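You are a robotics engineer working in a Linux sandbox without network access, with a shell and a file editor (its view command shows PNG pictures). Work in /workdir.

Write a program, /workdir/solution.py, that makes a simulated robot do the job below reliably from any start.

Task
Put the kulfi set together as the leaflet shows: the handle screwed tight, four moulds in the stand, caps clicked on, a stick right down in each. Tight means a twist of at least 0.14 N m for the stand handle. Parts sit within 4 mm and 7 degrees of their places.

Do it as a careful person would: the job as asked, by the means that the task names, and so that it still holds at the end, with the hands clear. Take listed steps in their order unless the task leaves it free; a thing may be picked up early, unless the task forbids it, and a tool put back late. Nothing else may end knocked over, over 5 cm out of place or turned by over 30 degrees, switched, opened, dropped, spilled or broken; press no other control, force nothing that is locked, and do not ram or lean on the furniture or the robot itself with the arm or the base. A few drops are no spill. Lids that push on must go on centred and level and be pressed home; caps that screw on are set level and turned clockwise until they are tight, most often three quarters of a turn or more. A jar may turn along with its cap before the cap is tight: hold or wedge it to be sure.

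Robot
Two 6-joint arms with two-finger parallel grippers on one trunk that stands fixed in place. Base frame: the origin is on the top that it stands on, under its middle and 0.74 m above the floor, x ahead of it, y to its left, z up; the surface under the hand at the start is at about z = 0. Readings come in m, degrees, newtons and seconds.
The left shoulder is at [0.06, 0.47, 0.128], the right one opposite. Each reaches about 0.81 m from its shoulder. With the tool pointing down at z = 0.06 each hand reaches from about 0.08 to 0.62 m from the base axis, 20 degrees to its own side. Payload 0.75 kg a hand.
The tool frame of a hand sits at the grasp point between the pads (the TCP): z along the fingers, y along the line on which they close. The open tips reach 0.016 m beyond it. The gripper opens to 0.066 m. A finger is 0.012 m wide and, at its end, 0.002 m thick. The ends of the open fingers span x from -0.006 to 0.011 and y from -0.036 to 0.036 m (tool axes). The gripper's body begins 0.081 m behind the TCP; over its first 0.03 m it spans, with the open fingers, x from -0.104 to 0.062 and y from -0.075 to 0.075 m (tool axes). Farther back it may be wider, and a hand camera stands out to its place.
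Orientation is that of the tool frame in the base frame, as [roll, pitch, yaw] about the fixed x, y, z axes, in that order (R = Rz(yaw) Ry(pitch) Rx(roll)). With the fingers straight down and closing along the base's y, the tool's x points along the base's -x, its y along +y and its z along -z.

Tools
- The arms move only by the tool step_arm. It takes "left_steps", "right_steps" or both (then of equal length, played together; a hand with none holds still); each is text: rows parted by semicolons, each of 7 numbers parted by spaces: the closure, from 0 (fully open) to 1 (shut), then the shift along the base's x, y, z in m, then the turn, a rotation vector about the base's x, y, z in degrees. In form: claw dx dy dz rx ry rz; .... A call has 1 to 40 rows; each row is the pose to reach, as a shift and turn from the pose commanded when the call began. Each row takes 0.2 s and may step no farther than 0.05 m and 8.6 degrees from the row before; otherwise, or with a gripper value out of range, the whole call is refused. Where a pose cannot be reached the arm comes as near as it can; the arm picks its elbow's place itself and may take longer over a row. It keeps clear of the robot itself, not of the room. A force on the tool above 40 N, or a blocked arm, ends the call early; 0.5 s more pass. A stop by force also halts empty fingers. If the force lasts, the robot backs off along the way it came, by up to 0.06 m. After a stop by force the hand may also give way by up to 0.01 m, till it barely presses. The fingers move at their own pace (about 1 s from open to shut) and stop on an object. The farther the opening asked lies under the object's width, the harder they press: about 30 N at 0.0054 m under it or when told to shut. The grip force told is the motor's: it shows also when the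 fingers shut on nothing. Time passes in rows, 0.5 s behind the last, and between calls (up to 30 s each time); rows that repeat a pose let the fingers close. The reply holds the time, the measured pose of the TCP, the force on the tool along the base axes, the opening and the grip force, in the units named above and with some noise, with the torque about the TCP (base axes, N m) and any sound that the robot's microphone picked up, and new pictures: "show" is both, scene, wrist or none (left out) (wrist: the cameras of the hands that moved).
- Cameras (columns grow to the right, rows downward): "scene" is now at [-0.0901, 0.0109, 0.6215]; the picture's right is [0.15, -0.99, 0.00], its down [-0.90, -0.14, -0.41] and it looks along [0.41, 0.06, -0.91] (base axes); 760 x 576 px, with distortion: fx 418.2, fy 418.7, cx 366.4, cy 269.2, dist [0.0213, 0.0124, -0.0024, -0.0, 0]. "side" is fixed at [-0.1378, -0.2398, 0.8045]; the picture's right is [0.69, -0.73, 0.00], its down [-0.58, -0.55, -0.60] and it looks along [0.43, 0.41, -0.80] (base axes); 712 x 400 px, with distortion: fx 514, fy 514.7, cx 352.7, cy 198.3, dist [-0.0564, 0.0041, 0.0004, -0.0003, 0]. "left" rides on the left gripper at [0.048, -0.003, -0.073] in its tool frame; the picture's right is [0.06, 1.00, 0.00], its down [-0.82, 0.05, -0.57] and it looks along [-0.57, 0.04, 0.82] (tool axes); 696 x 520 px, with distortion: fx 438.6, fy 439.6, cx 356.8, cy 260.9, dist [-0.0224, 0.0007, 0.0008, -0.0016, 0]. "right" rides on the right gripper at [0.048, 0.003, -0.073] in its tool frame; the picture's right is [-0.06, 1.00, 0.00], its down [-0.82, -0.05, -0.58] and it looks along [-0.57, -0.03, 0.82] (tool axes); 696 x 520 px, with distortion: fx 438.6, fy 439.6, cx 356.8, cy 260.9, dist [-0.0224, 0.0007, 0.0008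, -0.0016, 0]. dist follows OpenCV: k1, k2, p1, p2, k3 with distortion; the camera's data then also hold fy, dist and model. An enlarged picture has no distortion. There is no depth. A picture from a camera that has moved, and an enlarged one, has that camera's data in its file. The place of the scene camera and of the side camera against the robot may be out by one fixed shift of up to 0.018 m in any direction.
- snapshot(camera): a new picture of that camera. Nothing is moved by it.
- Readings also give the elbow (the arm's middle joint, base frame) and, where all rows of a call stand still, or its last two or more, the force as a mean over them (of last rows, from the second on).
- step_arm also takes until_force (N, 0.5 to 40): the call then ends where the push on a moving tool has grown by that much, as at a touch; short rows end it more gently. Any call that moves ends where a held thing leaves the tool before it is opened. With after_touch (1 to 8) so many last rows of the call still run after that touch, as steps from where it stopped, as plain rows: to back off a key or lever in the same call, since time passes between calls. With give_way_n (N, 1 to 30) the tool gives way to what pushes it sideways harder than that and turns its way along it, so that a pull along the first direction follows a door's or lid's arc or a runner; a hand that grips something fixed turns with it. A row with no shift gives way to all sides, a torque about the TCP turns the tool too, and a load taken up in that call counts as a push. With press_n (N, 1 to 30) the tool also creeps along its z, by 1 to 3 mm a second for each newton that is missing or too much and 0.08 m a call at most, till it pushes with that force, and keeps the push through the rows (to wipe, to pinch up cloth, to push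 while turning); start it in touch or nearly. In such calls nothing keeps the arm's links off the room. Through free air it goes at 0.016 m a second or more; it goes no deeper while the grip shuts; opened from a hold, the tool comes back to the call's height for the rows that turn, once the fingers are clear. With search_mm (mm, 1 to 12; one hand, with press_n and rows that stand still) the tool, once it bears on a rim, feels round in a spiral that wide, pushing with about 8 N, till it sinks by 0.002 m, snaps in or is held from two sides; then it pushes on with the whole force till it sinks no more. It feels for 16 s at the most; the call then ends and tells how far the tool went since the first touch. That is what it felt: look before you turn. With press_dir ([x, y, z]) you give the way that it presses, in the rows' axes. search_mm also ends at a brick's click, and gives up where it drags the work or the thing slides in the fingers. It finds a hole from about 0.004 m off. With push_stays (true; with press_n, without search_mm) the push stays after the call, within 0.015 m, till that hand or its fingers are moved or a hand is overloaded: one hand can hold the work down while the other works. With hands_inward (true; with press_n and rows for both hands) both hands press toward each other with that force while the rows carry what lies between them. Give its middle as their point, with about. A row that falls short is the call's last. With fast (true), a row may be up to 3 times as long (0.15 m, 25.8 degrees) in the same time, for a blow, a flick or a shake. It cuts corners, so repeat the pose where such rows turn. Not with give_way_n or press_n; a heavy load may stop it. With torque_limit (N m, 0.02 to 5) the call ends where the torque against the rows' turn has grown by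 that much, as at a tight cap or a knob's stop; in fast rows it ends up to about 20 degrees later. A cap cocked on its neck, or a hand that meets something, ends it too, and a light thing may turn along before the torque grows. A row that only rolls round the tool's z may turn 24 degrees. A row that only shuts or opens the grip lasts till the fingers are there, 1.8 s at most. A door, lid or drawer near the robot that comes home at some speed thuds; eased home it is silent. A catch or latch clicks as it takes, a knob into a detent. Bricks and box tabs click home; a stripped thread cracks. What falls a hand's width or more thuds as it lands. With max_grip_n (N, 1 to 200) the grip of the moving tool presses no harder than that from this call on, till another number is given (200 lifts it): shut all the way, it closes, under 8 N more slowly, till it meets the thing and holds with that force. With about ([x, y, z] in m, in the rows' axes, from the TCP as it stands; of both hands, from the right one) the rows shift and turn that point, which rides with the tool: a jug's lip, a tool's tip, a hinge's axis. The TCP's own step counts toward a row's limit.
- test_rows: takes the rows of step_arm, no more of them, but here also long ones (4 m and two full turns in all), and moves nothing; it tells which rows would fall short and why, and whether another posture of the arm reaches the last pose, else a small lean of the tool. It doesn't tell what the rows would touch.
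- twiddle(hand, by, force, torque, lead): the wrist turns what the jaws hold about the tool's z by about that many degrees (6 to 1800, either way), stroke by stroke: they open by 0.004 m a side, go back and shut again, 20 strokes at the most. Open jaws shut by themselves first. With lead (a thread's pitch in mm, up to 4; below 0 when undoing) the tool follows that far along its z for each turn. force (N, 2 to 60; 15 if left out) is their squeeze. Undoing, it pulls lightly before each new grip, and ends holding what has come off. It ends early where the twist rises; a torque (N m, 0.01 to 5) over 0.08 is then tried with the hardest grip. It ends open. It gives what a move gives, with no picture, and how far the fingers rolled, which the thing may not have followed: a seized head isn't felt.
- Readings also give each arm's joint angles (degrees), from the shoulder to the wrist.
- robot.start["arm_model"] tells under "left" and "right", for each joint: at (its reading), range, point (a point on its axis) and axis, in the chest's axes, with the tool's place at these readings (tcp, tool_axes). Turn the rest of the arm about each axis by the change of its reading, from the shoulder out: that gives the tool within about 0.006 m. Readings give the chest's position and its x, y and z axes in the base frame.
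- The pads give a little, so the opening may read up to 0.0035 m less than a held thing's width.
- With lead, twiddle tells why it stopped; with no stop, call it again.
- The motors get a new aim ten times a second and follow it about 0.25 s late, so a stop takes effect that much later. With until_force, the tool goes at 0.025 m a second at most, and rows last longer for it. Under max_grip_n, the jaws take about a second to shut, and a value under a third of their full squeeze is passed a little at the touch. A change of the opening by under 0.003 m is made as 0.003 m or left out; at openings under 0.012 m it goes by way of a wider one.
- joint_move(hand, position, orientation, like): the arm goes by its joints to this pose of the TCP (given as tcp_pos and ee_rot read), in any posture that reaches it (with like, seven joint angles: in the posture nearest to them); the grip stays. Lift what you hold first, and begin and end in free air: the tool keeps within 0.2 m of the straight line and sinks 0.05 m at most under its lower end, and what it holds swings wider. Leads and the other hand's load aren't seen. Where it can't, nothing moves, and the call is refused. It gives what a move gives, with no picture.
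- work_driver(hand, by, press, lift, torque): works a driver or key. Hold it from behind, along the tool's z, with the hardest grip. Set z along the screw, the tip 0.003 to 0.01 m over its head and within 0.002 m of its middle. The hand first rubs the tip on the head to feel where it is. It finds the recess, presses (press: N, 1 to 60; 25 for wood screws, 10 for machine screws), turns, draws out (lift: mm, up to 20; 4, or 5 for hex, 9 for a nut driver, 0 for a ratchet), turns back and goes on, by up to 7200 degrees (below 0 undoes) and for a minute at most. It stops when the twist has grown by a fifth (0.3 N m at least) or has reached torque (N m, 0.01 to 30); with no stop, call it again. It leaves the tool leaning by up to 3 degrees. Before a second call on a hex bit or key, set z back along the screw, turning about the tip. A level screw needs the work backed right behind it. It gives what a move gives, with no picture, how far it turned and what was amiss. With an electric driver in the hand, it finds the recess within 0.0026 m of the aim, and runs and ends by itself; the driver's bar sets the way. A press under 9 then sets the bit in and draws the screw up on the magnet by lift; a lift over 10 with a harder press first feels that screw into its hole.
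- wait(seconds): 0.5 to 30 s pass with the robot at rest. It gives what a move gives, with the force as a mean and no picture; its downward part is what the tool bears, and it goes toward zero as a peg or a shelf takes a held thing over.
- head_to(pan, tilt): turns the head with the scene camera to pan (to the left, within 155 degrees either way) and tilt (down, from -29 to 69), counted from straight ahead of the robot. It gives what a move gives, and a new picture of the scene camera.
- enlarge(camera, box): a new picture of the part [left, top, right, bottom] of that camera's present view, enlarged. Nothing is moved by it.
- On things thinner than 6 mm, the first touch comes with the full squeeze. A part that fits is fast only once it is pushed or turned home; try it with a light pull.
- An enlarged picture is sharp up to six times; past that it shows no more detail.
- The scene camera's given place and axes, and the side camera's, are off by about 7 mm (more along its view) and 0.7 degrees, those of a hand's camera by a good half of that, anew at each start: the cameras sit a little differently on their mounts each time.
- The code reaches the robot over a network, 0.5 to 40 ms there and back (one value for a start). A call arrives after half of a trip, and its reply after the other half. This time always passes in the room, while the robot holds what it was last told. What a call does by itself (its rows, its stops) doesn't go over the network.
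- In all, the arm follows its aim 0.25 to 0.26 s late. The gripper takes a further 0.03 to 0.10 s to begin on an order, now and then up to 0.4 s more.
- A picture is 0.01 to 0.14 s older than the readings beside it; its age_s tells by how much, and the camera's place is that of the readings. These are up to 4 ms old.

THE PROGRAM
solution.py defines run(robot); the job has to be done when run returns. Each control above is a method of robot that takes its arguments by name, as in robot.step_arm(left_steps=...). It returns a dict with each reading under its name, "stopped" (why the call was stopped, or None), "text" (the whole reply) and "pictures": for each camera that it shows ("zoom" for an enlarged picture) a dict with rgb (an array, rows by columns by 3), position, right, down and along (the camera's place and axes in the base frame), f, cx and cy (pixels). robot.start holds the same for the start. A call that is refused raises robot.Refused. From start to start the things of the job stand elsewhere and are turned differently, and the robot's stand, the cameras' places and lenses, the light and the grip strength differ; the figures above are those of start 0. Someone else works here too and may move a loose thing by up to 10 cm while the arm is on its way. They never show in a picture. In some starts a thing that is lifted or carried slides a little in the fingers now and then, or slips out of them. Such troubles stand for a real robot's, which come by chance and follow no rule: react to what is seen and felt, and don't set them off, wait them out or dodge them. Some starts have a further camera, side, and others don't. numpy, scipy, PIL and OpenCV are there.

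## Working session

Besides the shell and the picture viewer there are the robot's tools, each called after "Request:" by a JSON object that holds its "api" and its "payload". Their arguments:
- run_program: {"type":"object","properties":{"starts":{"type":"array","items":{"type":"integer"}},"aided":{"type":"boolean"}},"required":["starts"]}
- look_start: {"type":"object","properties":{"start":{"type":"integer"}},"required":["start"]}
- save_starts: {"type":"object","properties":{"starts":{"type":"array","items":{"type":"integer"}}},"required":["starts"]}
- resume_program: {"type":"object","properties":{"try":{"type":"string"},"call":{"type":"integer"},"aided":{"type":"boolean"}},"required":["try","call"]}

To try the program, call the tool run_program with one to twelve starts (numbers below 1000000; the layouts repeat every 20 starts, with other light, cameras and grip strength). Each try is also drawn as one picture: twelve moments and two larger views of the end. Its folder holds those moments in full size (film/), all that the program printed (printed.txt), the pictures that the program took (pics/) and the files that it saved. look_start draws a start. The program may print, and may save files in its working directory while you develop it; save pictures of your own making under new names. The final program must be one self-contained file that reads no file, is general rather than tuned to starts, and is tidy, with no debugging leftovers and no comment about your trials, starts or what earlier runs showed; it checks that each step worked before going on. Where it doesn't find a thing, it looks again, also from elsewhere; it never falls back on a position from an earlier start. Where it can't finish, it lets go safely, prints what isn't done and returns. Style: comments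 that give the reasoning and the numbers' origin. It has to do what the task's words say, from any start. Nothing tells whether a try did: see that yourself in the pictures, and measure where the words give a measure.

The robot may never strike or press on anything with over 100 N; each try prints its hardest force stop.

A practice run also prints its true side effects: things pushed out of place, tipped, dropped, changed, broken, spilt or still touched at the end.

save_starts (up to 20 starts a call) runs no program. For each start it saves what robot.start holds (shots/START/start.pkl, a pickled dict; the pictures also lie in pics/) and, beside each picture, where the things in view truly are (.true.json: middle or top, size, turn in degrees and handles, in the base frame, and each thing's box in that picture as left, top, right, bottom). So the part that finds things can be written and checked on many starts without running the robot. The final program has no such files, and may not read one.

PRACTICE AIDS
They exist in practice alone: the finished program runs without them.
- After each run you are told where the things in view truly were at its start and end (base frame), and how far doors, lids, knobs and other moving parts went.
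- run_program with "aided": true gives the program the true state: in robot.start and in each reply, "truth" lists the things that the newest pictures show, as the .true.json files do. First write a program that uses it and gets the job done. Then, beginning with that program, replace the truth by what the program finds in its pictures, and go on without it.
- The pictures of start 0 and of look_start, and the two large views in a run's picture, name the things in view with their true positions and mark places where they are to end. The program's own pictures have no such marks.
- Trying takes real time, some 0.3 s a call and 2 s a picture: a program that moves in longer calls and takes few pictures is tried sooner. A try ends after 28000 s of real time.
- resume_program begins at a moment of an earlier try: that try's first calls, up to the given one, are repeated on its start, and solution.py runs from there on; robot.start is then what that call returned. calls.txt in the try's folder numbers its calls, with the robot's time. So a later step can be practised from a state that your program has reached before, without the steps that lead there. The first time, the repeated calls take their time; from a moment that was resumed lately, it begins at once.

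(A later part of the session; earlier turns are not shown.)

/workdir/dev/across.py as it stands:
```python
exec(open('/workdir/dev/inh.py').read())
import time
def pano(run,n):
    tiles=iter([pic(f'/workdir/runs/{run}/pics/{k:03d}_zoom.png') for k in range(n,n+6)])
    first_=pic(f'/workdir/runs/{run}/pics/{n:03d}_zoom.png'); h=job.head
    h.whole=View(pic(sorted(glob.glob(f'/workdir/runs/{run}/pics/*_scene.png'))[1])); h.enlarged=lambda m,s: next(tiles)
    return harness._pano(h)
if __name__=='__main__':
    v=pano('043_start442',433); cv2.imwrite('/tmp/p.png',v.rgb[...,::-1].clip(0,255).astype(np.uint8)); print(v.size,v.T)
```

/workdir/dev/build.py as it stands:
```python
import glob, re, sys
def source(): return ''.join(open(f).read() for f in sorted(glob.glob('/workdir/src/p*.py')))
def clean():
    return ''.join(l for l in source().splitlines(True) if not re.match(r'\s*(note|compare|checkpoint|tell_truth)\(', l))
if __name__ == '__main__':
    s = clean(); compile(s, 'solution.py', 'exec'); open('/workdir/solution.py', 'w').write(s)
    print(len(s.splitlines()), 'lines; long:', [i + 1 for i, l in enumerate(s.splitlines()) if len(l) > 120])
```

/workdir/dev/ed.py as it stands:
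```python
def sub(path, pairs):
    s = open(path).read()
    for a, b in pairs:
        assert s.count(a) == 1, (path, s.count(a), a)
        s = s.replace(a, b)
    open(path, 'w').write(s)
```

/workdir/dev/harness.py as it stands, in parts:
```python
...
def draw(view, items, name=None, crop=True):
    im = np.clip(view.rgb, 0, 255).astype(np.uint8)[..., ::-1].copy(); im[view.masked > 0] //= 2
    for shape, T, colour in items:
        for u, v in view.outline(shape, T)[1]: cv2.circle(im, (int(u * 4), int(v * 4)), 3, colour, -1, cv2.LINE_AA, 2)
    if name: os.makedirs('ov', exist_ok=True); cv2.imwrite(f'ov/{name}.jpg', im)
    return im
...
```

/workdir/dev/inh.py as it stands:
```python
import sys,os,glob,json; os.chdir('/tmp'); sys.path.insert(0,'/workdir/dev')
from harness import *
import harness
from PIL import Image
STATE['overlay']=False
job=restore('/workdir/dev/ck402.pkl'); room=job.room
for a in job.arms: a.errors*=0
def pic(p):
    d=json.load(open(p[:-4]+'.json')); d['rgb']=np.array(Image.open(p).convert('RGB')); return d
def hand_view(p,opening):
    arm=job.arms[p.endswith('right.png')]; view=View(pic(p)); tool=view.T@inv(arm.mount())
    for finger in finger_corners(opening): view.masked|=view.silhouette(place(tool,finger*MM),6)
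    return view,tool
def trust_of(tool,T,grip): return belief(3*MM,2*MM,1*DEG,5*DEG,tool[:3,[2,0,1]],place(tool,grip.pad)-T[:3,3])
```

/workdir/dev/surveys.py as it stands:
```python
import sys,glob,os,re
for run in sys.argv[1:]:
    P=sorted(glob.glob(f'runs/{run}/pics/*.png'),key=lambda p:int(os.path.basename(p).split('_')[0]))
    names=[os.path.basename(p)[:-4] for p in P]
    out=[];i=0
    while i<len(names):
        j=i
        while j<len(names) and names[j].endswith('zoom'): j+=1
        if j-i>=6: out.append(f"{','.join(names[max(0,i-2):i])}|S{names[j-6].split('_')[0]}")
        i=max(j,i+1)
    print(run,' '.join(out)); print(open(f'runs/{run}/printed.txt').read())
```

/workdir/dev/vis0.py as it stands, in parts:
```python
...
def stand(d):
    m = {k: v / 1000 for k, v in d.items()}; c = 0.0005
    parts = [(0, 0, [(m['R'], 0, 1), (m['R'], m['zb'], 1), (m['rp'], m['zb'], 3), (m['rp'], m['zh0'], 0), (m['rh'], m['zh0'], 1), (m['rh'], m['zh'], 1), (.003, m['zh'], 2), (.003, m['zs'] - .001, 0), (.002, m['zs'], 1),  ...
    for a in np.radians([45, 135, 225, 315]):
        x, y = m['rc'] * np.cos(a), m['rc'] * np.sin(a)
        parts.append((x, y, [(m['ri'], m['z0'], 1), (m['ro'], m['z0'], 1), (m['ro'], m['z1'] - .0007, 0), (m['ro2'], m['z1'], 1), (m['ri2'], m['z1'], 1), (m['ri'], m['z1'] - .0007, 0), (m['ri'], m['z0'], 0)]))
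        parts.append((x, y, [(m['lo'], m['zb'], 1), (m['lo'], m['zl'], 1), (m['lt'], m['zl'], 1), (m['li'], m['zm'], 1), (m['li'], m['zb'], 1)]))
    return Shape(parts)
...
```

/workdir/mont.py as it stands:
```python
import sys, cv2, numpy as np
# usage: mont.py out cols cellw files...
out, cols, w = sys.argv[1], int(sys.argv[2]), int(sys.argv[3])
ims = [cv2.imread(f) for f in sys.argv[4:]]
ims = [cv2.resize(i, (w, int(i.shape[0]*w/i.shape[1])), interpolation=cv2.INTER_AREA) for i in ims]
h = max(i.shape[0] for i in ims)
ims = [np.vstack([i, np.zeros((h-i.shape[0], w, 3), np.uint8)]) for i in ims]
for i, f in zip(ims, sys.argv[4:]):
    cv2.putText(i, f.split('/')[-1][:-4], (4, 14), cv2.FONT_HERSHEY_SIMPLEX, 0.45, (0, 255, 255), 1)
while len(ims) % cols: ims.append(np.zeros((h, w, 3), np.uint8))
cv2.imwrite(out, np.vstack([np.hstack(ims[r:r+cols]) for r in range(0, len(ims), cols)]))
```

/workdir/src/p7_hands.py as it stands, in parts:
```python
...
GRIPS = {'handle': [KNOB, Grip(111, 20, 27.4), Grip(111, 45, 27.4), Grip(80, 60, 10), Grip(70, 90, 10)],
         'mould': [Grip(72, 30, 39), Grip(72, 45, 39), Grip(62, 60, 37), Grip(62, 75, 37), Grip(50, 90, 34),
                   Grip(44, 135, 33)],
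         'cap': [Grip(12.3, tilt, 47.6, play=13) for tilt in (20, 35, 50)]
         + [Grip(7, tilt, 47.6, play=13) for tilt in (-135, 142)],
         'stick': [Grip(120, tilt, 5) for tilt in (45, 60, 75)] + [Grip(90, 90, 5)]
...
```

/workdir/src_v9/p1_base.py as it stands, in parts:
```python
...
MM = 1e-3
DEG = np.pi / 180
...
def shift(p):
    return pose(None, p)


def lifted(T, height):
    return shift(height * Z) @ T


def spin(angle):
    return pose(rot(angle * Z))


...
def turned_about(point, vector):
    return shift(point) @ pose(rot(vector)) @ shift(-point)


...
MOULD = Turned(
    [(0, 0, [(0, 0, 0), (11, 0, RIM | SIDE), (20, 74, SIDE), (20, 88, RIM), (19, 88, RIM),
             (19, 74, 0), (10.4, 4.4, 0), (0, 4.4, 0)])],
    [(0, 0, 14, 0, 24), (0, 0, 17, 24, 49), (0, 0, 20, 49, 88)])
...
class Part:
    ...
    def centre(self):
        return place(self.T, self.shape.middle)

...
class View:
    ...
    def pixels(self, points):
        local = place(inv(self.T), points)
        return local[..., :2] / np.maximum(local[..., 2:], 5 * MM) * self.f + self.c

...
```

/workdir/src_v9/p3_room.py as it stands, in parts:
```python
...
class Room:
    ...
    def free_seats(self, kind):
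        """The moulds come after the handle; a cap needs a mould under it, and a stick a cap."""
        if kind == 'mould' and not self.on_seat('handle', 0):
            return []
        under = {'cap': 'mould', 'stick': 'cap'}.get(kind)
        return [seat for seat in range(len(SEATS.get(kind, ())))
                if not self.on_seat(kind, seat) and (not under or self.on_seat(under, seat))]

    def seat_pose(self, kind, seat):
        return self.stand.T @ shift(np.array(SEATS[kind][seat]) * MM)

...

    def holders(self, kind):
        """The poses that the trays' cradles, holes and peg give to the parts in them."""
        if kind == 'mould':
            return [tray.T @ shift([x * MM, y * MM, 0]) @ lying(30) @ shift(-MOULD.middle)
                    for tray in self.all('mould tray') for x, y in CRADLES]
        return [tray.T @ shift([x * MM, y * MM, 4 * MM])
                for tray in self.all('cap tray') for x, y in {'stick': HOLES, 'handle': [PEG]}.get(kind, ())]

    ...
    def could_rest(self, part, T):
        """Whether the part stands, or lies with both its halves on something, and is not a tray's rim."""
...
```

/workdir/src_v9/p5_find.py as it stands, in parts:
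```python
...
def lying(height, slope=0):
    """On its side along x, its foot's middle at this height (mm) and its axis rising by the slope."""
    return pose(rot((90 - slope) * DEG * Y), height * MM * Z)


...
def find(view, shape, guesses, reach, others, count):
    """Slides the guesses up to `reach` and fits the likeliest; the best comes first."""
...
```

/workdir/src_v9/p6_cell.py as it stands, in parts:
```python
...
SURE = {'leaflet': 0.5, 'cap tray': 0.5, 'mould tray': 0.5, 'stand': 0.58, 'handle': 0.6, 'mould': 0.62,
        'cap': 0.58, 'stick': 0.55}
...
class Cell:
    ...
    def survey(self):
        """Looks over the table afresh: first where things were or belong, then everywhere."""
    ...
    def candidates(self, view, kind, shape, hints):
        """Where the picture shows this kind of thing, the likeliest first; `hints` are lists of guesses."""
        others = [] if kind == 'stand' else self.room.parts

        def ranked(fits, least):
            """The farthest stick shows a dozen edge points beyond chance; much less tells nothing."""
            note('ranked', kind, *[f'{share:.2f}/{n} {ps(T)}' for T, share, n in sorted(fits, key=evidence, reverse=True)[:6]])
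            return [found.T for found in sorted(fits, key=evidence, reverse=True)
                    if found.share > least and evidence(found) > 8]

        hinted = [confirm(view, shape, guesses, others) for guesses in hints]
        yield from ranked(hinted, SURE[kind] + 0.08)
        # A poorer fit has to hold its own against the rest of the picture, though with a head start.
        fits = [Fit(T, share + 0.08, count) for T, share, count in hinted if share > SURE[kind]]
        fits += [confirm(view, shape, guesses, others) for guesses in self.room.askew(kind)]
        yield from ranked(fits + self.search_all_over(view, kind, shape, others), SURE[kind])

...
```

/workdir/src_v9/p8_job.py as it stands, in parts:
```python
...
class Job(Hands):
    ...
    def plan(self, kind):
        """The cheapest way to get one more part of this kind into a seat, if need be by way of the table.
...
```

```bash
cd /workdir; cat > dev/across2.py <<'EOF'
__name__='x'
exec(open('/workdir/dev/across.py').read())
run=sys.argv[1]; ns=list(map(int,sys.argv[2].split(',')))
room.parts=[]; room.stand=None; job.earlier=None; job.homes=[]; job.ghosts=[]; job.doubts=[]
for a in job.arms: a.held=None
def across(room):
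    over=[room.seat_pose('mould',s) for s in room.free_seats('mould')]
    return [[T@spin(h*DEG)@lying(68,slope)@shift(-a*MM*Z) for h in range(0,360,15) for slope in (0,) for a in (20,44,68)] for T in over]
for n in ns:
    v=pano(run,n); job.head_view=lambda *a: v
    t0=time.time()
    try: job.survey()
    except Trouble as t: print('TR',t)
    print(n,round(time.time()-t0),[(p.kind,p.seat,'stray '+ps(p.T) if p.stray else '') for p in room.parts if p.kind in('mould','handle')])
    others=[p for p in room.parts if not p.stray]
    for g in across(room):
        F=find(v,MOULD,g,15*MM,others,1)
        print('   ',' '.join(f'{f.share:.2f}/{f.count} {ps(f.T)}' for f in F[:3]))
        if n==ns[-1]:
            im=draw(v,[(MOULD,F[0].T,(0,255,0))]); u,w=v.pixels(room.stand.centre()).astype(int); cv2.imwrite('/tmp/p.png',cv2.resize(im[w-200:w+200,u-250:u+250],None,fx=2,fy=2))
    room.parts=others
EOF
python3 dev/across2.py 043_start442 77,248,433
```

```text
77 8 [('handle', None, ''), ('mould', None, ''), ('mould', None, ''), ('mould', None, ''), ('mould', None, '')]
248 2 [('handle', 0, ''), ('mould', None, ''), ('mould', None, ''), ('mould', None, ''), ('mould', None, '')]
    0.63/128 (371.7,-27.2,71.9) z(-54.3,18.3,0.01) 0.63/128 (372.8,-19.7,72.6) z(-56.0,12.0,-0.00) 0.60/125 (323.2,-64.4,73.3) z(-5.5,57.0,-0.02)
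    0.64/129 (366.8,-79.0,72.7) z(-57.3,1.6,-0.00) 0.65/125 (329.6,-25.0,73.0) z(-19.2,-54.0,-0.02) 0.64/129 (366.7,-69.3,71.4) z(-56.8,-7.2,0.01)
    0.61/116 (462.4,-87.4,70.9) z(-57.2,2.8,0.02) 0.60/108 (388.7,-14.0,71.7) z(-14.6,-55.4,-0.01) 0.61/92 (429.3,-58.2,72.3) z(-55.6,-13.6,-0.01)
    0.61/114 (468.7,-29.4,72.1) z(-56.7,8.2,0.01) 0.58/121 (440.5,-28.4,73.1) z(-56.5,9.3,-0.02) 0.58/120 (400.7,-10.8,70.6) z(-51.5,-25.1,0.01)
433 7 [('handle', 0, ''), ('mould', 0, ''), ('mould', 1, ''), ('mould', 3, '')]
    0.77/69 (368.6,-14.2,72.2) z(9.0,-56.6,0.00) 0.64/88 (393.7,-101.4,73.2) z(-22.3,52.8,-0.02) 0.64/60 (372.5,-15.1,72.4) z(-4.6,-57.1,-0.00)
```

View /tmp/p.png

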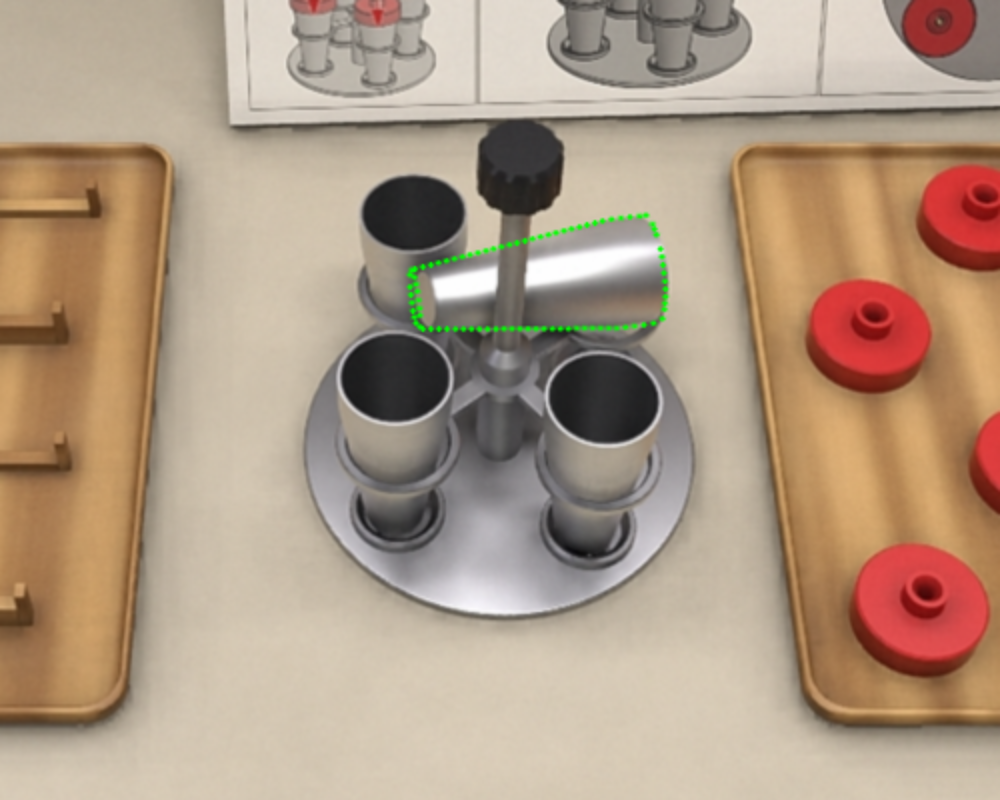

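```bash
cd /workdir; cat > /tmp/e3.py <<'EOF'
import sys; sys.path.insert(0,'/workdir/dev')
from ed import sub
sub('/workdir/src/p3_room.py',[
('''    def holders(self, kind):
''','''    def across_rings(self):
        """How a mould may lie that has toppled over a free ring, with its foot, middle or mouth on it."""
        return [self.seat_pose('mould', seat) @ spin(heading * DEG) @ lying(68) @ shift(-along * MM * Z)
                for seat in self.free_seats('mould') for heading in range(0, 360, 15) for along in (20, 44, 68)]

    def holders(self, kind):
'''),
])
sub('/workdir/src/p6_cell.py',[
('''        yield from ranked(hinted, SURE[kind] + 0.08)
''','''        yield from ranked(hinted, SURE[kind] + 0.08)
        if kind == 'mould':     # the stand is so full of edges that only a good fit counts there
            yield from ranked(find(view, shape, self.room.across_rings(), 15 * MM, others, 2), SURE[kind] + 0.08)
'''),
])
EOF
python3 /tmp/e3.py
cat > dev/across3.py <<'EOF'
__name__='x'
exec(open('/workdir/dev/across.py').read())
run='043_start442'
room.parts=[]; room.stand=None; job.earlier=None; job.homes=[]; job.ghosts=[]; job.doubts=[]
for a in job.arms: a.held=None
for n in (77,248,433):
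    v=pano(run,n); job.head_view=lambda *a: v
    job.survey()
    print(n,[(p.kind,p.seat,'stray '+ps(p.T) if p.stray else '') for p in room.parts if p.kind in('mould','handle')])
m=[p for p in room.parts if p.stray][0]
print('could rest',room.could_rest(m,m.T), [room.could_rest(m,lifted(m.T,d*MM)) for d in (-4,-2,2,4,6)])
m.stray=None
def show(r):
    cost,part,T,arm,grip,goal=r; print(round(cost,1),arm.side,round(np.degrees(np.arccos(-grip.in_hand[2,2]))),goal if isinstance(goal,int) else goal is not None and ps(goal))
t0=time.time(); show(job.plan('mould')); print(time.time()-t0)
for d in (-3,3):
    T0=m.T; m.T=lifted(T0,d*MM); show(job.plan('mould')); m.T=T0
arm=job.arms[1]; g=copy.copy(GRIPS['mould'][1])
for turn in (-132,-90,-50,50,90):
    g=copy.copy(GRIPS['mould'][1]); g.in_hand=turned_about(g.pad,turn*DEG*Y)@shift(-10*MM*g.in_hand[:3,2])@g.in_hand
    arm.held,m.arm,m.grip=m,arm,g
    print(turn,end=' '); show(job.plan('mould'))
EOF
python3 dev/across3.py
```

```text
77 [('handle', None, ''), ('mould', None, ''), ('mould', None, ''), ('mould', None, ''), ('mould', None, '')]
248 [('handle', 0, ''), ('mould', None, ''), ('mould', None, ''), ('mould', None, ''), ('mould', None, '')]
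433 [('handle', 0, ''), ('mould', 0, ''), ('mould', 1, ''), ('mould', 3, ''), ('mould', None, 'stray (368.6,-14.2,72.2) z(9.0,-56.6,0.00)')]
could rest True [np.True_, np.True_, np.True_, np.True_, np.True_]
0.8 right 45 2
1.228398084640503
1.0 right 45 2
0.7 right 45 2
-132 7.4 right 87 (98.2,37.8,11.0) z(28.4,-49.2,0.12)
-90 0.2 right 45 2
-50 1.4 right 5 2
50 8.0 right 95 (82.2,21.8,11.0) z(49.2,-28.4,0.12)
90 9.1 right 135 (201.8,-37.8,11.0) z(-28.4,49.2,0.12)
```

```bash
cd /workdir; python3 dev/build.py; cp solution.py solution_044.py; diff solution_043.py solution.py; python3 -m pyflakes solution.py 2>/dev/null; awk 'length>120' solution.py | wc -l
```

```text
2255 lines; long: []
956a957,961
>     def across_rings(self):
>         """How a mould may lie that has toppled over a free ring, with its foot, middle or mouth on it."""
>         return [self.seat_pose('mould', seat) @ spin(heading * DEG) @ lying(68) @ shift(-along * MM * Z)
>                 for seat in self.free_seats('mould') for heading in range(0, 360, 15) for along in (20, 44, 68)]
> 
1473a1479,1480
>         if kind == 'mould':     # the stand is so full of edges that only a good fit counts there
>             yield from ranked(find(view, shape, self.room.across_rings(), 15 * MM, others, 2), SURE[kind] + 0.08)
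1840,1850c1847,1865
<         # Between flat pads a part can only slide in their plane and turn about their normal.
<         trust = belief(3 * MM, 0.7 * MM, 1 * DEG, 5 * DEG, tool[:3, [2, 0, 1]], pad - expected[:3, 3])
<         fits = [fit([view], part.shape, expected, trust, blurs=(*wide, 3, 2, 1.5))[:2] for wide in ((), (12, 8, 6, 4))]
<         # If it is not plainly there, it is sought near by, and then as far off as the pads can hold it.
<         for enough, drops, turns in ((0.68, (-14, -7, 0, 7), (-14, 0, 14)),
<                                      (0.58, range(-28, 15, 7), range(-70, 71, 14))):
<             if max(fits, key=second)[1] < enough:
<                 slid = [shift(drop * MM * expected[:3, 2]) @ expected for drop in drops]
<                 slid = [turned_about(pad, turn * DEG * tool[:3, 1]) @ T for T in slid for turn in turns]
<                 tried = [fit([view], part.shape, T, trust, blurs=(8, 6, 4, 3, 2, 1.5)) for T in slid]
<                 fits += [(T, share - 0.05) for T, share, _ in tried]
---
> 
>         def fitted(T, wide=(8, 6, 4)):
>             """Between flat pads a part can only slide in their plane and turn about their normal."""
>             trust = belief(3 * MM, 0.7 * MM, 1 * DEG, 5 * DEG, tool[:3, [2, 0, 1]], pad - T[:3, 3])
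>             return fit([view], part.shape, T, trust, blurs=(*wide, 3, 2, 1.5))
> 
>         def sought(drops, turns):
>             slid = [shift(drop * MM * expected[:3, 2]) @ expected for drop in drops]
>             return [fitted(turned_about(pad, turn * DEG * tool[:3, 1]) @ T) for T in slid for turn in turns]
> 
>         plain = max(fitted(expected, ()), fitted(expected, (12, 8, 6, 4)), key=second)
>         fits = [plain[:2]]
>         # If it is not plainly there, it is sought near by; if hardly at all, wherever the pads can hold
>         # it, for it may swing right round. The wider the search, the more edges it finds by chance.
>         if plain.share < 0.68:
>             fits += [(T, share - 0.05) for T, share, _ in sought((-14, -7, 0, 7), (-14, 0, 14))]
>         if plain.share < 0.58 and part.kind != 'stick':     # this camera can't see how a stick has swung
>             likeliest = sorted(sought(range(-28, 15, 7), range(-168, 181, 14)), key=evidence)[-4:]
>             fits += [(T, share - 0.1) for T, share, _ in (fitted(found.T) for found in likeliest)]
1854a1870,1872
>         # The hand can't simply turn that far with it: the way has to be planned anew.
>         if angle_between(part.T[:3, 2], expected[:3, 2]) > 30 * DEG:
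>             raise Trouble(f'the {part.kind} has swung round in the fingers')
0
```

Request:
{"api": "run_program", "payload": {"starts": [442,462,469,470,471,472,473,475,476,477]}}

```text
start 442: the program ran to its end; ended at 1156 s after 763 calls; force stops 0; side effects: none; picture: runs/044_start442/film.png
truly, at the start (base frame, m): kulfi stand middle [0.355, -0.046, 0.032], turned -87.0 degrees; kulfi mould middle [0.296, 0.225, 0.03], turned -90.0 degrees; kulfi stick middle [0.265, -0.33, 0.072], turned -90.0 degrees; kulfi mould middle [0.296, 0.145, 0.03], turned -90.0 degrees; kulfi stick middle [0.309, -0.332, 0.072], turned -90.0 degrees; kulfi mould middle [0.424, 0.225, 0.03], turned -90.0 degrees; kulfi stick middle [0.353, -0.33, 0.072], turned -90.0 degrees; kulfi mould middle [0.424, 0.145, 0.03], turned -90.0 degrees; kulfi stick middle [0.4, -0.33, 0.072], turned -90.0 degrees; mould cap middle [0.267, -0.195, 0.015], turned -90.0 degrees; mould cap middle [0.329, -0.25, 0.015], turned -90.0 degrees; mould cap middle [0.391, -0.195, 0.015], turned -90.0 degrees; mould cap middle [0.453, -0.25, 0.015], turned -90.0 degrees; stand handle middle [0.458, -0.33, 0.065], turned -90.0 degrees; cap tray middle [0.36, -0.265, 0.018], turned -90.0 degrees; mould tray middle [0.36, 0.185, 0.013], turned -90.0 degrees
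truly, at the end (base frame, m): kulfi stand middle [0.349, -0.06, 0.032], turned -106.0 degrees; kulfi mould middle [0.325, -0.015, 0.048], turned 162.0 degrees; kulfi stick middle [0.394, -0.035, 0.076], turned -97.0 degrees; kulfi mould middle [0.394, -0.034, 0.048], turned 162.0 degrees; kulfi stick middle [0.325, -0.015, 0.076], turned -166.0 degrees; kulfi mould middle [0.305, -0.084, 0.048], turned -115.0 degrees; kulfi stick middle [0.374, -0.105, 0.076], turned -78.0 degrees; kulfi mould middle [0.374, -0.104, 0.048], turned 29.0 degrees; kulfi stick middle [0.305, -0.084, 0.076], turned -163.0 degrees; mould cap middle [0.325, -0.015, 0.093], turned 124.0 degrees; mould cap middle [0.374, -0.104, 0.093], turned 63.0 degrees; mould cap middle [0.394, -0.034, 0.093], turned -95.0 degrees; mould cap middle [0.305, -0.084, 0.093], turned -39.0 degrees; stand handle middle [0.349, -0.06, 0.115], turned -169.0 degrees; roti cloth middle [0.206, 0.681, 0.013], its own corners [[0.13, 0.686, 0.001], [0.206, 0.728, 0.001], [0.332, 0.732, 0.001], [0.219, 0.63, 0.001]], 30% lying open; cap tray middle [0.358, -0.265, 0.018], turned -90.0 degrees
Looking again: the right arm was stopped: stopped in row 1 (right hand): the held thing left the tool; the commanded pose is now the measured one.
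Looking again: the stick sits askew.

start 462: the program ran to its end; ended at 1136 s after 720 calls; force stops 0; side effects: none; picture: runs/044_start462/film.png
truly, at the start (base frame, m): kulfi stand middle [0.355, -0.046, 0.032], turned -87.0 degrees; kulfi mould middle [0.296, 0.225, 0.03], turned -90.0 degrees; kulfi stick middle [0.265, -0.33, 0.072], turned -90.0 degrees; kulfi mould middle [0.296, 0.145, 0.03], turned -90.0 degrees; kulfi stick middle [0.31, -0.332, 0.072], turned -90.0 degrees; kulfi mould middle [0.424, 0.225, 0.03], turned -90.0 degrees; kulfi stick middle [0.353, -0.33, 0.072], turned -90.0 degrees; kulfi mould middle [0.424, 0.145, 0.03], turned -90.0 degrees; kulfi stick middle [0.4, -0.33, 0.072], turned -90.0 degrees; mould cap middle [0.267, -0.195, 0.015], turned -90.0 degrees; mould cap middle [0.329, -0.25, 0.015], turned -90.0 degrees; mould cap middle [0.391, -0.195, 0.015], turned -90.0 degrees; mould cap middle [0.453, -0.25, 0.015], turned -90.0 degrees; stand handle middle [0.458, -0.33, 0.065], turned -90.0 degrees; mould tray middle [0.36, 0.185, 0.013], turned -90.0 degrees; cap tray middle [0.36, -0.265, 0.018], turned -90.0 degrees
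truly, at the end (base frame, m): kulfi stand middle [0.344, -0.055, 0.032], turned -113.0 degrees; kulfi mould middle [0.325, -0.008, 0.048], turned -114.0 degrees; kulfi stick middle [0.391, -0.037, 0.076], turned 58.0 degrees; kulfi mould middle [0.392, -0.036, 0.048], turned 156.0 degrees; kulfi stick middle [0.324, -0.008, 0.076], turned -172.0 degrees; kulfi mould middle [0.298, -0.075, 0.048], turned -123.0 degrees; kulfi stick middle [0.363, -0.103, 0.076], turned -82.0 degrees; kulfi mould middle [0.363, -0.102, 0.048], turned -2.0 degrees; kulfi stick middle [0.297, -0.075, 0.075], turned -164.0 degrees; mould cap middle [0.392, -0.036, 0.093], turned -93.0 degrees; mould cap middle [0.298, -0.075, 0.093], turned -34.0 degrees; mould cap middle [0.325, -0.008, 0.093], turned 136.0 degrees; mould cap middle [0.363, -0.102, 0.094], turned 46.0 degrees; stand handle middle [0.344, -0.055, 0.115], turned 42.0 degrees; roti cloth middle [0.206, 0.681, 0.013], its own corners [[0.13, 0.686, 0.001], [0.206, 0.728, 0.001], [0.332, 0.732, 0.001], [0.219, 0.631, 0.001]], 30% lying open; cap tray middle [0.36, -0.265, 0.018], turned -90.0 degrees

start 469: the program ran to its end; ended at 1166 s after 749 calls; force stops 0; side effects: none; picture: runs/044_start469/film.png
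truly, at the start (base frame, m): kulfi stand middle [0.364, 0.1, 0.032], turned -88.0 degrees; kulfi mould middle [0.298, 0.375, 0.03], turned -102.0 degrees; kulfi stick middle [0.265, -0.18, 0.072], turned -90.0 degrees; kulfi mould middle [0.281, 0.296, 0.03], turned -102.0 degrees; kulfi stick middle [0.31, -0.182, 0.072], turned -90.0 degrees; kulfi mould middle [0.423, 0.348, 0.03], turned -102.0 degrees; kulfi stick middle [0.353, -0.18, 0.072], turned -90.0 degrees; kulfi mould middle [0.406, 0.27, 0.03], turned -102.0 degrees; kulfi stick middle [0.4, -0.18, 0.072], turned -90.0 degrees; mould cap middle [0.267, -0.045, 0.015], turned -90.0 degrees; mould cap middle [0.329, -0.1, 0.015], turned -90.0 degrees; mould cap middle [0.391, -0.045, 0.015], turned -90.0 degrees; mould cap middle [0.453, -0.1, 0.015], turned -90.0 degrees; stand handle middle [0.458, -0.18, 0.065], turned -90.0 degrees; cap tray middle [0.36, -0.115, 0.018], turned -90.0 degrees; mould tray middle [0.352, 0.322, 0.013], turned -102.0 degrees
truly, at the end (base frame, m): kulfi stand middle [0.364, 0.101, 0.032], turned -112.0 degrees; kulfi mould middle [0.317, 0.081, 0.048], turned -106.0 degrees; kulfi stick middle [0.344, 0.147, 0.076], turned 2.0 degrees; kulfi mould middle [0.344, 0.147, 0.048], turned 169.0 degrees; kulfi stick middle [0.41, 0.121, 0.075], turned -139.0 degrees; kulfi mould middle [0.41, 0.12, 0.048], turned 149.0 degrees; kulfi stick middle [0.317, 0.08, 0.076], turned -160.0 degrees; kulfi mould middle [0.384, 0.055, 0.048], turned 58.0 degrees; kulfi stick middle [0.384, 0.054, 0.076], turned -84.0 degrees; mould cap middle [0.344, 0.147, 0.093], turned -143.0 degrees; mould cap middle [0.317, 0.081, 0.093], turned -36.0 degrees; mould cap middle [0.41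, 0.12, 0.094], turned -164.0 degrees; mould cap middle [0.384, 0.055, 0.093], turned 18.0 degrees; stand handle middle [0.364, 0.101, 0.115], turned -31.0 degrees; mould tray middle [0.352, 0.322, 0.013], turned -102.0 degrees; roti cloth middle [0.206, 0.831, 0.013], its own corners [[0.13, 0.836, 0.001], [0.206, 0.878, 0.001], [0.332, 0.882, 0.001], [0.219, 0.781, 0.001]], 30% lying open

start 470: the program ran to its end; ended at 1131 s after 733 calls; force stops 0; side effects: none; picture: runs/044_start470/film.png
truly, at the start (base frame, m): kulfi stand middle [0.308, 0.046, 0.032], turned -87.0 degrees; kulfi mould middle [0.246, 0.325, 0.03], turned -90.0 degrees; kulfi stick middle [0.215, -0.23, 0.072], turned -90.0 degrees; kulfi mould middle [0.246, 0.245, 0.03], turned -90.0 degrees; kulfi stick middle [0.259, -0.232, 0.072], turned -90.0 degrees; kulfi mould middle [0.374, 0.325, 0.03], turned -90.0 degrees; kulfi stick middle [0.303, -0.23, 0.072], turned -90.0 degrees; kulfi mould middle [0.374, 0.245, 0.03], turned -90.0 degrees; kulfi stick middle [0.35, -0.23, 0.072], turned -90.0 degrees; mould cap middle [0.217, -0.095, 0.015], turned -90.0 degrees; mould cap middle [0.279, -0.15, 0.015], turned -90.0 degrees; mould cap middle [0.341, -0.095, 0.015], turned -90.0 degrees; mould cap middle [0.403, -0.15, 0.015], turned -90.0 degrees; stand handle middle [0.408, -0.23, 0.065], turned -90.0 degrees; cap tray middle [0.31, -0.165, 0.018], turned -90.0 degrees; mould tray middle [0.31, 0.285, 0.013], turned -90.0 degrees
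truly, at the end (base frame, m): kulfi stand middle [0.3, 0.055, 0.032], turned -114.0 degrees; kulfi mould middle [0.318, 0.007, 0.048], turned 5.0 degrees; kulfi stick middle [0.348, 0.072, 0.076], turned -105.0 degrees; kulfi mould middle [0.348, 0.073, 0.048], turned 156.0 degrees; kulfi stick middle [0.281, 0.103, 0.076], turned -176.0 degrees; kulfi mould middle [0.281, 0.103, 0.048], turned 156.0 degrees; kulfi stick middle [0.252, 0.037, 0.076], turned -95.0 degrees; kulfi mould middle [0.251, 0.037, 0.048], turned -114.0 degrees; kulfi stick middle [0.318, 0.006, 0.076], turned -82.0 degrees; mould cap middle [0.281, 0.103, 0.093], turned -145.0 degrees; mould cap middle [0.348, 0.073, 0.093], turned -145.0 degrees; mould cap middle [0.251, 0.037, 0.093], turned 176.0 degrees; mould cap middle [0.318, 0.007, 0.093], turned 35.0 degrees; stand handle middle [0.3, 0.055, 0.115], turned 166.0 degrees; mould tray middle [0.31, 0.285, 0.013], turned -90.0 degrees; roti cloth middle [0.156, 0.781, 0.013], its own corners [[0.08, 0.786, 0.001], [0.156, 0.828, 0.001], [0.282, 0.832, 0.001], [0.169, 0.73, 0.001]], 30% lying open

start 471: the program ran to its end; ended at 1060 s after 708 calls; force stops 0; side effects: none; picture: runs/044_start471/film.png
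truly, at the start (base frame, m): kulfi stand middle [0.36, -0.056, 0.032], turned -90.0 degrees; kulfi mould middle [0.292, 0.217, 0.03], turned -95.0 degrees; kulfi stick middle [0.265, -0.33, 0.072], turned -90.0 degrees; kulfi mould middle [0.285, 0.137, 0.03], turned -95.0 degrees; kulfi stick middle [0.31, -0.332, 0.072], turned -90.0 degrees; kulfi mould middle [0.42, 0.206, 0.03], turned -95.0 degrees; kulfi stick middle [0.353, -0.33, 0.072], turned -90.0 degrees; kulfi mould middle [0.412, 0.126, 0.03], turned -95.0 degrees; kulfi stick middle [0.4, -0.33, 0.072], turned -90.0 degrees; mould cap middle [0.267, -0.195, 0.015], turned -90.0 degrees; mould cap middle [0.329, -0.25, 0.015], turned -90.0 degrees; mould cap middle [0.391, -0.195, 0.015], turned -90.0 degrees; mould cap middle [0.453, -0.25, 0.015], turned -90.0 degrees; stand handle middle [0.458, -0.33, 0.065], turned -90.0 degrees; mould tray middle [0.352, 0.171, 0.013], turned -95.0 degrees; cap tray middle [0.36, -0.265, 0.018], turned -90.0 degrees
truly, at the end (base frame, m): kulfi stand middle [0.358, -0.055, 0.032], turned -107.0 degrees; kulfi mould middle [0.333, -0.01, 0.048], turned -114.0 degrees; kulfi stick middle [0.402, -0.031, 0.076], turned 74.0 degrees; kulfi mould middle [0.402, -0.03, 0.048], turned 154.0 degrees; kulfi stick middle [0.333, -0.01, 0.076], turned -162.0 degrees; kulfi mould middle [0.312, -0.079, 0.048], turned -115.0 degrees; kulfi stick middle [0.313, -0.079, 0.075], turned -167.0 degrees; kulfi mould middle [0.382, -0.1, 0.048], turned -28.0 degrees; kulfi stick middle [0.381, -0.1, 0.076], turned -53.0 degrees; mould cap middle [0.333, -0.01, 0.093], turned 123.0 degrees; mould cap middle [0.312, -0.079, 0.093], turned -28.0 degrees; mould cap middle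 [0.402, -0.03, 0.093], turned -96.0 degrees; mould cap middle [0.382, -0.1, 0.094], turned 44.0 degrees; stand handle middle [0.358, -0.055, 0.115], turned -166.0 degrees; roti cloth middle [0.206, 0.681, 0.013], its own corners [[0.13, 0.686, 0.001], [0.206, 0.728, 0.001], [0.332, 0.732, 0.001], [0.219, 0.631, 0.001]], 30% lying open; cap tray middle [0.359, -0.265, 0.018], turned -90.0 degrees

start 472: the program ran to its end; ended at 1201 s after 765 calls; force stops 0; side effects: none; picture: runs/044_start472/film.png
truly, at the start (base frame, m): kulfi stand middle [0.353, 0.133, 0.032], turned -87.0 degrees; kulfi mould middle [0.296, 0.375, 0.03], turned -90.0 degrees; kulfi stick middle [0.265, -0.18, 0.072], turned -90.0 degrees; kulfi mould middle [0.296, 0.295, 0.03], turned -90.0 degrees; kulfi stick middle [0.309, -0.182, 0.072], turned -90.0 degrees; kulfi mould middle [0.424, 0.375, 0.03], turned -90.0 degrees; kulfi stick middle [0.353, -0.18, 0.072], turned -90.0 degrees; kulfi mould middle [0.424, 0.295, 0.03], turned -90.0 degrees; kulfi stick middle [0.4, -0.18, 0.072], turned -90.0 degrees; mould cap middle [0.267, -0.045, 0.015], turned -90.0 degrees; mould cap middle [0.329, -0.1, 0.015], turned -90.0 degrees; mould cap middle [0.391, -0.045, 0.015], turned -90.0 degrees; mould cap middle [0.453, -0.1, 0.015], turned -90.0 degrees; stand handle middle [0.458, -0.18, 0.065], turned -90.0 degrees; cap tray middle [0.36, -0.115, 0.018], turned -90.0 degrees; mould tray middle [0.36, 0.335, 0.013], turned -90.0 degrees
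truly, at the end (base frame, m): kulfi stand middle [0.354, 0.133, 0.032], turned -96.0 degrees; kulfi mould middle [0.314, 0.1, 0.048], turned -96.0 degrees; kulfi stick middle [0.322, 0.174, 0.076], turned 7.0 degrees; kulfi mould middle [0.393, 0.165, 0.048], turned 174.0 degrees; kulfi stick middle [0.393, 0.165, 0.075], turned -115.0 degrees; kulfi mould middle [0.322, 0.174, 0.048], turned 164.0 degrees; kulfi stick middle [0.386, 0.094, 0.076], turned -88.0 degrees; kulfi mould middle [0.386, 0.094, 0.048], turned -7.0 degrees; kulfi stick middle [0.314, 0.099, 0.076], turned -75.0 degrees; mould cap middle [0.314, 0.1, 0.093], turned -36.0 degrees; mould cap middle [0.322, 0.174, 0.093], turned -121.0 degrees; mould cap middle [0.393, 0.165, 0.093], turned -162.0 degrees; mould cap middle [0.386, 0.094, 0.093], turned 22.0 degrees; stand handle middle [0.354, 0.133, 0.115], turned 84.0 degrees; mould tray middle [0.36, 0.335, 0.013], turned -90.0 degrees; roti cloth middle [0.206, 0.831, 0.013], its own corners [[0.13, 0.836, 0.001], [0.206, 0.878, 0.001], [0.332, 0.882, 0.001], [0.219, 0.78, 0.001]], 30% lying open
Looking again: the cap is not where it was.

start 473: the program ran to its end; ended at 1249 s after 789 calls; force stops 0; side effects: none; picture: runs/044_start473/film.png
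truly, at the start (base frame, m): kulfi stand middle [0.251, 0.028, 0.032], turned -80.0 degrees; kulfi mould middle [0.184, 0.273, 0.03], turned -84.0 degrees; kulfi stick middle [0.167, -0.291, 0.072], turned -87.0 degrees; kulfi mould middle [0.193, 0.193, 0.03], turned -84.0 degrees; kulfi stick middle [0.211, -0.289, 0.072], turned -87.0 degrees; kulfi mould middle [0.312, 0.286, 0.03], turned -84.0 degrees; kulfi stick middle [0.254, -0.285, 0.072], turned -87.0 degrees; kulfi mould middle [0.32, 0.207, 0.03], turned -84.0 degrees; kulfi stick middle [0.301, -0.282, 0.072], turned -87.0 degrees; mould cap middle [0.16, -0.156, 0.015], turned -87.0 degrees; mould cap middle [0.226, -0.207, 0.015], turned -87.0 degrees; mould cap middle [0.284, -0.148, 0.015], turned -87.0 degrees; mould cap middle [0.349, -0.199, 0.015], turned -87.0 degrees; stand handle middle [0.359, -0.279, 0.065], turned -87.0 degrees; cap tray middle [0.257, -0.22, 0.018], turned -87.0 degrees; kulfi leaflet middle [0.518, -0.113, 0.133], turned -91.0 degrees
truly, at the end (base frame, m): kulfi stand middle [0.242, 0.025, 0.032], turned -103.0 degrees; kulfi mould middle [0.198, -0.002, 0.048], turned -70.0 degrees; kulfi stick middle [0.215, 0.069, 0.076], turned -122.0 degrees; kulfi mould middle [0.215, 0.068, 0.048], turned -118.0 degrees; kulfi stick middle [0.285, 0.052, 0.075], turned -96.0 degrees; kulfi mould middle [0.285, 0.053, 0.048], turned 145.0 degrees; kulfi stick middle [0.198, -0.002, 0.076], turned -94.0 degrees; kulfi mould middle [0.268, -0.017, 0.048], turned 47.0 degrees; kulfi stick middle [0.269, -0.018, 0.075], turned -73.0 degrees; mould cap middle [0.285, 0.053, 0.093], turned -101.0 degrees; mould cap middle [0.268, -0.017, 0.093], turned 58.0 degrees; mould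 cap middle [0.198, -0.002, 0.093], turned 171.0 degrees; mould cap middle [0.215, 0.068, 0.093], turned -58.0 degrees; stand handle middle [0.242, 0.025, 0.115], turned -54.0 degrees; roti cloth middle [0.106, 0.731, 0.013], its own corners [[0.03, 0.736, 0.001], [0.106, 0.778, 0.001], [0.232, 0.782, 0.001], [0.119, 0.68, 0.001]], 30% lying open; cap tray middle [0.257, -0.22, 0.018], turned -87.0 degrees

start 475: the program ran to its end; ended at 1213 s after 773 calls; force stops 0; side effects: none; picture: runs/044_start475/film.png
truly, at the start (base frame, m): kulfi stand middle [0.3, 0.064, 0.032], turned -77.0 degrees; kulfi mould middle [0.246, 0.325, 0.03], turned -90.0 degrees; kulfi stick middle [0.215, -0.23, 0.072], turned -90.0 degrees; kulfi mould middle [0.246, 0.245, 0.03], turned -90.0 degrees; kulfi stick middle [0.259, -0.232, 0.072], turned -90.0 degrees; kulfi mould middle [0.374, 0.325, 0.03], turned -90.0 degrees; kulfi stick middle [0.303, -0.23, 0.072], turned -90.0 degrees; kulfi mould middle [0.374, 0.245, 0.03], turned -90.0 degrees; kulfi stick middle [0.35, -0.23, 0.072], turned -90.0 degrees; mould cap middle [0.217, -0.095, 0.015], turned -90.0 degrees; mould cap middle [0.279, -0.15, 0.015], turned -90.0 degrees; mould cap middle [0.341, -0.095, 0.015], turned -90.0 degrees; mould cap middle [0.403, -0.15, 0.015], turned -90.0 degrees; stand handle middle [0.408, -0.23, 0.065], turned -90.0 degrees; cap tray middle [0.31, -0.165, 0.018], turned -90.0 degrees; kulfi leaflet middle [0.578, 0.007, 0.133], turned -89.0 degrees
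truly, at the end (base frame, m): kulfi stand middle [0.296, 0.065, 0.032], turned -100.0 degrees; kulfi mould middle [0.338, 0.094, 0.048], turned 160.0 degrees; kulfi stick middle [0.338, 0.094, 0.076], turned -118.0 degrees; kulfi mould middle [0.267, 0.108, 0.048], turned -100.0 degrees; kulfi stick middle [0.267, 0.108, 0.076], turned -173.0 degrees; kulfi mould middle [0.254, 0.036, 0.048], turned -112.0 degrees; kulfi stick middle [0.254, 0.035, 0.075], turned -102.0 degrees; kulfi mould middle [0.325, 0.023, 0.048], turned 5.0 degrees; kulfi stick middle [0.325, 0.023, 0.076], turned -84.0 degrees; mould cap middle [0.325, 0.023, 0.093], turned -140.0 degrees; mould cap middle [0.267, 0.108, 0.093], turned -49.0 degrees; mould cap middle [0.338, 0.094, 0.093], turned -109.0 degrees; mould cap middle [0.254, 0.036, 0.093], turned -12.0 degrees; stand handle middle [0.296, 0.065, 0.115], turned 171.0 degrees; mould tray middle [0.31, 0.285, 0.013], turned -90.0 degrees; roti cloth middle [0.156, 0.781, 0.013], its own corners [[0.08, 0.786, 0.001], [0.156, 0.828, 0.001], [0.282, 0.832, 0.001], [0.169, 0.73, 0.001]], 30% lying open
Looking again: the cap is not where it was.

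start 476: the program ran to its end; ended at 1085 s after 725 calls; force stops 0; side effects: none; picture: runs/044_start476/film.png
truly, at the start (base frame, m): kulfi stand middle [0.366, 0.19, 0.032], turned -93.0 degrees; kulfi mould middle [0.296, 0.425, 0.03], turned -90.0 degrees; kulfi stick middle [0.265, -0.13, 0.072], turned -90.0 degrees; kulfi mould middle [0.296, 0.345, 0.03], turned -90.0 degrees; kulfi stick middle [0.31, -0.132, 0.072], turned -90.0 degrees; kulfi mould middle [0.424, 0.425, 0.03], turned -90.0 degrees; kulfi stick middle [0.353, -0.13, 0.072], turned -90.0 degrees; kulfi mould middle [0.424, 0.345, 0.03], turned -90.0 degrees; kulfi stick middle [0.4, -0.13, 0.072], turned -90.0 degrees; mould cap middle [0.267, 0.005, 0.015], turned -90.0 degrees; mould cap middle [0.329, -0.05, 0.015], turned -90.0 degrees; mould cap middle [0.391, 0.005, 0.015], turned -90.0 degrees; mould cap middle [0.453, -0.05, 0.015], turned -90.0 degrees; stand handle middle [0.458, -0.13, 0.065], turned -90.0 degrees; cap tray middle [0.36, -0.065, 0.018], turned -90.0 degrees; mould tray middle [0.36, 0.385, 0.013], turned -90.0 degrees
truly, at the end (base frame, m): kulfi stand middle [0.363, 0.19, 0.032], turned -114.0 degrees; kulfi mould middle [0.41, 0.208, 0.048], turned 166.0 degrees; kulfi stick middle [0.316, 0.173, 0.075], turned 8.0 degrees; kulfi mould middle [0.315, 0.172, 0.048], turned -84.0 degrees; kulfi stick middle [0.346, 0.238, 0.075], turned -144.0 degrees; kulfi mould middle [0.345, 0.237, 0.048], turned 175.0 degrees; kulfi stick middle [0.381, 0.143, 0.075], turned -17.0 degrees; kulfi mould middle [0.382, 0.142, 0.048], turned -45.0 degrees; kulfi stick middle [0.41, 0.208, 0.076], turned -163.0 degrees; mould cap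 middle [0.315, 0.172, 0.093], turned 56.0 degrees; mould cap middle [0.41, 0.208, 0.093], turned -165.0 degrees; mould cap middle [0.345, 0.237, 0.093], turned -93.0 degrees; mould cap middle [0.382, 0.142, 0.093], turned 13.0 degrees; stand handle middle [0.363, 0.19, 0.115], turned -174.0 degrees; mould tray middle [0.36, 0.385, 0.013], turned -90.0 degrees
Looking again: the stick sits askew.

start 477: the program ran to its end; ended at 1264 s after 773 calls; force stops 0; side effects: none; picture: runs/044_start477/film.png
truly, at the start (base frame, m): kulfi stand middle [0.366, 0.089, 0.032], turned -94.0 degrees; kulfi mould middle [0.296, 0.325, 0.03], turned -90.0 degrees; kulfi stick middle [0.27, -0.234, 0.072], turned -86.0 degrees; kulfi mould middle [0.296, 0.245, 0.03], turned -90.0 degrees; kulfi stick middle [0.314, -0.233, 0.072], turned -86.0 degrees; kulfi mould middle [0.424, 0.325, 0.03], turned -90.0 degrees; kulfi stick middle [0.358, -0.228, 0.072], turned -86.0 degrees; kulfi mould middle [0.424, 0.245, 0.03], turned -90.0 degrees; kulfi stick middle [0.405, -0.225, 0.072], turned -86.0 degrees; mould cap middle [0.263, -0.099, 0.015], turned -86.0 degrees; mould cap middle [0.329, -0.15, 0.015], turned -86.0 degrees; mould cap middle [0.387, -0.091, 0.015], turned -86.0 degrees; mould cap middle [0.452, -0.142, 0.015], turned -86.0 degrees; stand handle middle [0.463, -0.222, 0.065], turned -86.0 degrees; cap tray middle [0.361, -0.163, 0.018], turned -86.0 degrees; mould tray middle [0.36, 0.285, 0.013], turned -90.0 degrees
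truly, at the end (base frame, m): kulfi stand middle [0.364, 0.091, 0.032], turned -110.0 degrees; kulfi mould middle [0.41, 0.113, 0.048], turned 168.0 degrees; kulfi stick middle [0.342, 0.137, 0.076], turned -90.0 degrees; kulfi mould middle [0.319, 0.07, 0.048], turned -103.0 degrees; kulfi stick middle [0.411, 0.114, 0.076], turned -129.0 degrees; kulfi mould middle [0.342, 0.136, 0.048], turned 169.0 degrees; kulfi stick middle [0.386, 0.044, 0.075], turned -98.0 degrees; kulfi mould middle [0.386, 0.045, 0.048], turned -31.0 degrees; kulfi stick middle [0.318, 0.069, 0.076], turned -151.0 degrees; mould cap middle [0.342, 0.136, 0.093], turned -128.0 degrees; mould cap middle [0.319, 0.07, 0.093], turned -26.0 degrees; mould cap middle [0.41, 0.113, 0.093], turned -125.0 degrees; mould cap middle [0.386, 0.045, 0.093], turned 22.0 degrees; stand handle middle [0.364, 0.091, 0.115], turned -15.0 degrees; roti cloth middle [0.206, 0.781, 0.013], its own corners [[0.13, 0.786, 0.001], [0.206, 0.828, 0.001], [0.332, 0.832, 0.001], [0.219, 0.731, 0.001]], 30% lying open; mould tray middle [0.36, 0.285, 0.013], turned -90.0 degrees
Looking again: the cap is not where it was.
```

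```bash
cd /workdir; python3 dev/surveys.py 044_start442 044_start472 044_start475 044_start476 044_start477
```

```text
044_start442 000_side,006_scene|S008 066_right,070_right|S076 090_right,098_right|S104 249_right,267_right|S271 444_zoom,456_right|S459 650_left,653_left|S665 721_zoom,736_right|S739 795_zoom,810_right|S813
Looking again: the right arm was stopped: stopped in row 1 (right hand): the held thing left the tool; the commanded pose is now the measured one.
Looking again: the stick sits askew.

044_start472 000_side,007_scene|S009 068_right,072_right|S078 252_left,270_left|S275 424_zoom,435_right|S438 497_left,500_left|S505 650_right,653_right|S667 797_zoom,812_left|S815
Looking again: the cap is not where it was.

044_start475 000_side,007_scene|S009 067_right,071_right|S077 251_left,269_left|S274 425_zoom,436_right|S440 449_right,452_right|S456 659_left,662_left|S676 806_zoom,820_left|S823
Looking again: the cap is not where it was.

044_start476 000_side,006_scene|S008 068_right,071_right|S078 249_left,268_left|S272 392_zoom,404_left|S407 587_left,590_left|S604 628_zoom,642_left|S646 754_zoom,770_left|S773
Looking again: the stick sits askew.

044_start477 000_side,007_scene|S009 068_right,072_right|S078 252_left,271_left|S275 419_zoom,432_right|S435 590_left,593_left|S597 652_left,655_left|S669 806_zoom,820_left|S823
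Looking again: the cap is not where it was.
```

```bash
cd /workdir; R=runs/044_start; ls ${R}442/pics | grep png | sed -n '/^0[7-9]/p;/^10/p' | tr '\n' ' '; sed -n 80,100p ${R}442/calls.txt | tr '\n' ';'; python3 mont.py /tmp/m1.png 4 480 ${R}442/pics/090_right.png ${R}442/pics/098_right.png ${R}442/pics/721_zoom.png ${R}442/pics/736_right.png ${R}476/pics/628_zoom.png ${R}476/pics/642_left.png ${R}472/pics/497_left.png ${R}472/pics/500_left.png ${R}475/pics/449_right.png ${R}475/pics/452_right.png ${R}477/pics/590_left.png ${R}477/pics/593_left.png
```

```text
070_right.png 074_zoom.png 075_zoom.png 076_zoom.png 077_zoom.png 078_zoom.png 079_zoom.png 080_zoom.png 081_zoom.png 086_right.png 090_right.png 098_right.png 104_zoom.png 105_zoom.png 106_zoom.png 107_zoom.png 108_zoom.png 109_zoom.png 80 141.4 s snapshot;81 145.0 s step_arm;82 146.1 s step_arm;83 149.5 s step_arm;84 150.2 s joint_move;85 150.2 s enlarge;86 150.3 s enlarge;87 150.4 s enlarge;88 150.4 s enlarge;89 150.5 s enlarge;90 150.6 s enlarge;91 155.1 s step_arm;92 158.5 s step_arm;93 159.6 s wait;94 159.6 s snapshot;95 160.8 s step_arm;96 161.9 s wait;97 161.9 s snapshot;98 163.3 s step_arm;99 164.3 s step_arm;100 165.6 s step_arm;
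```

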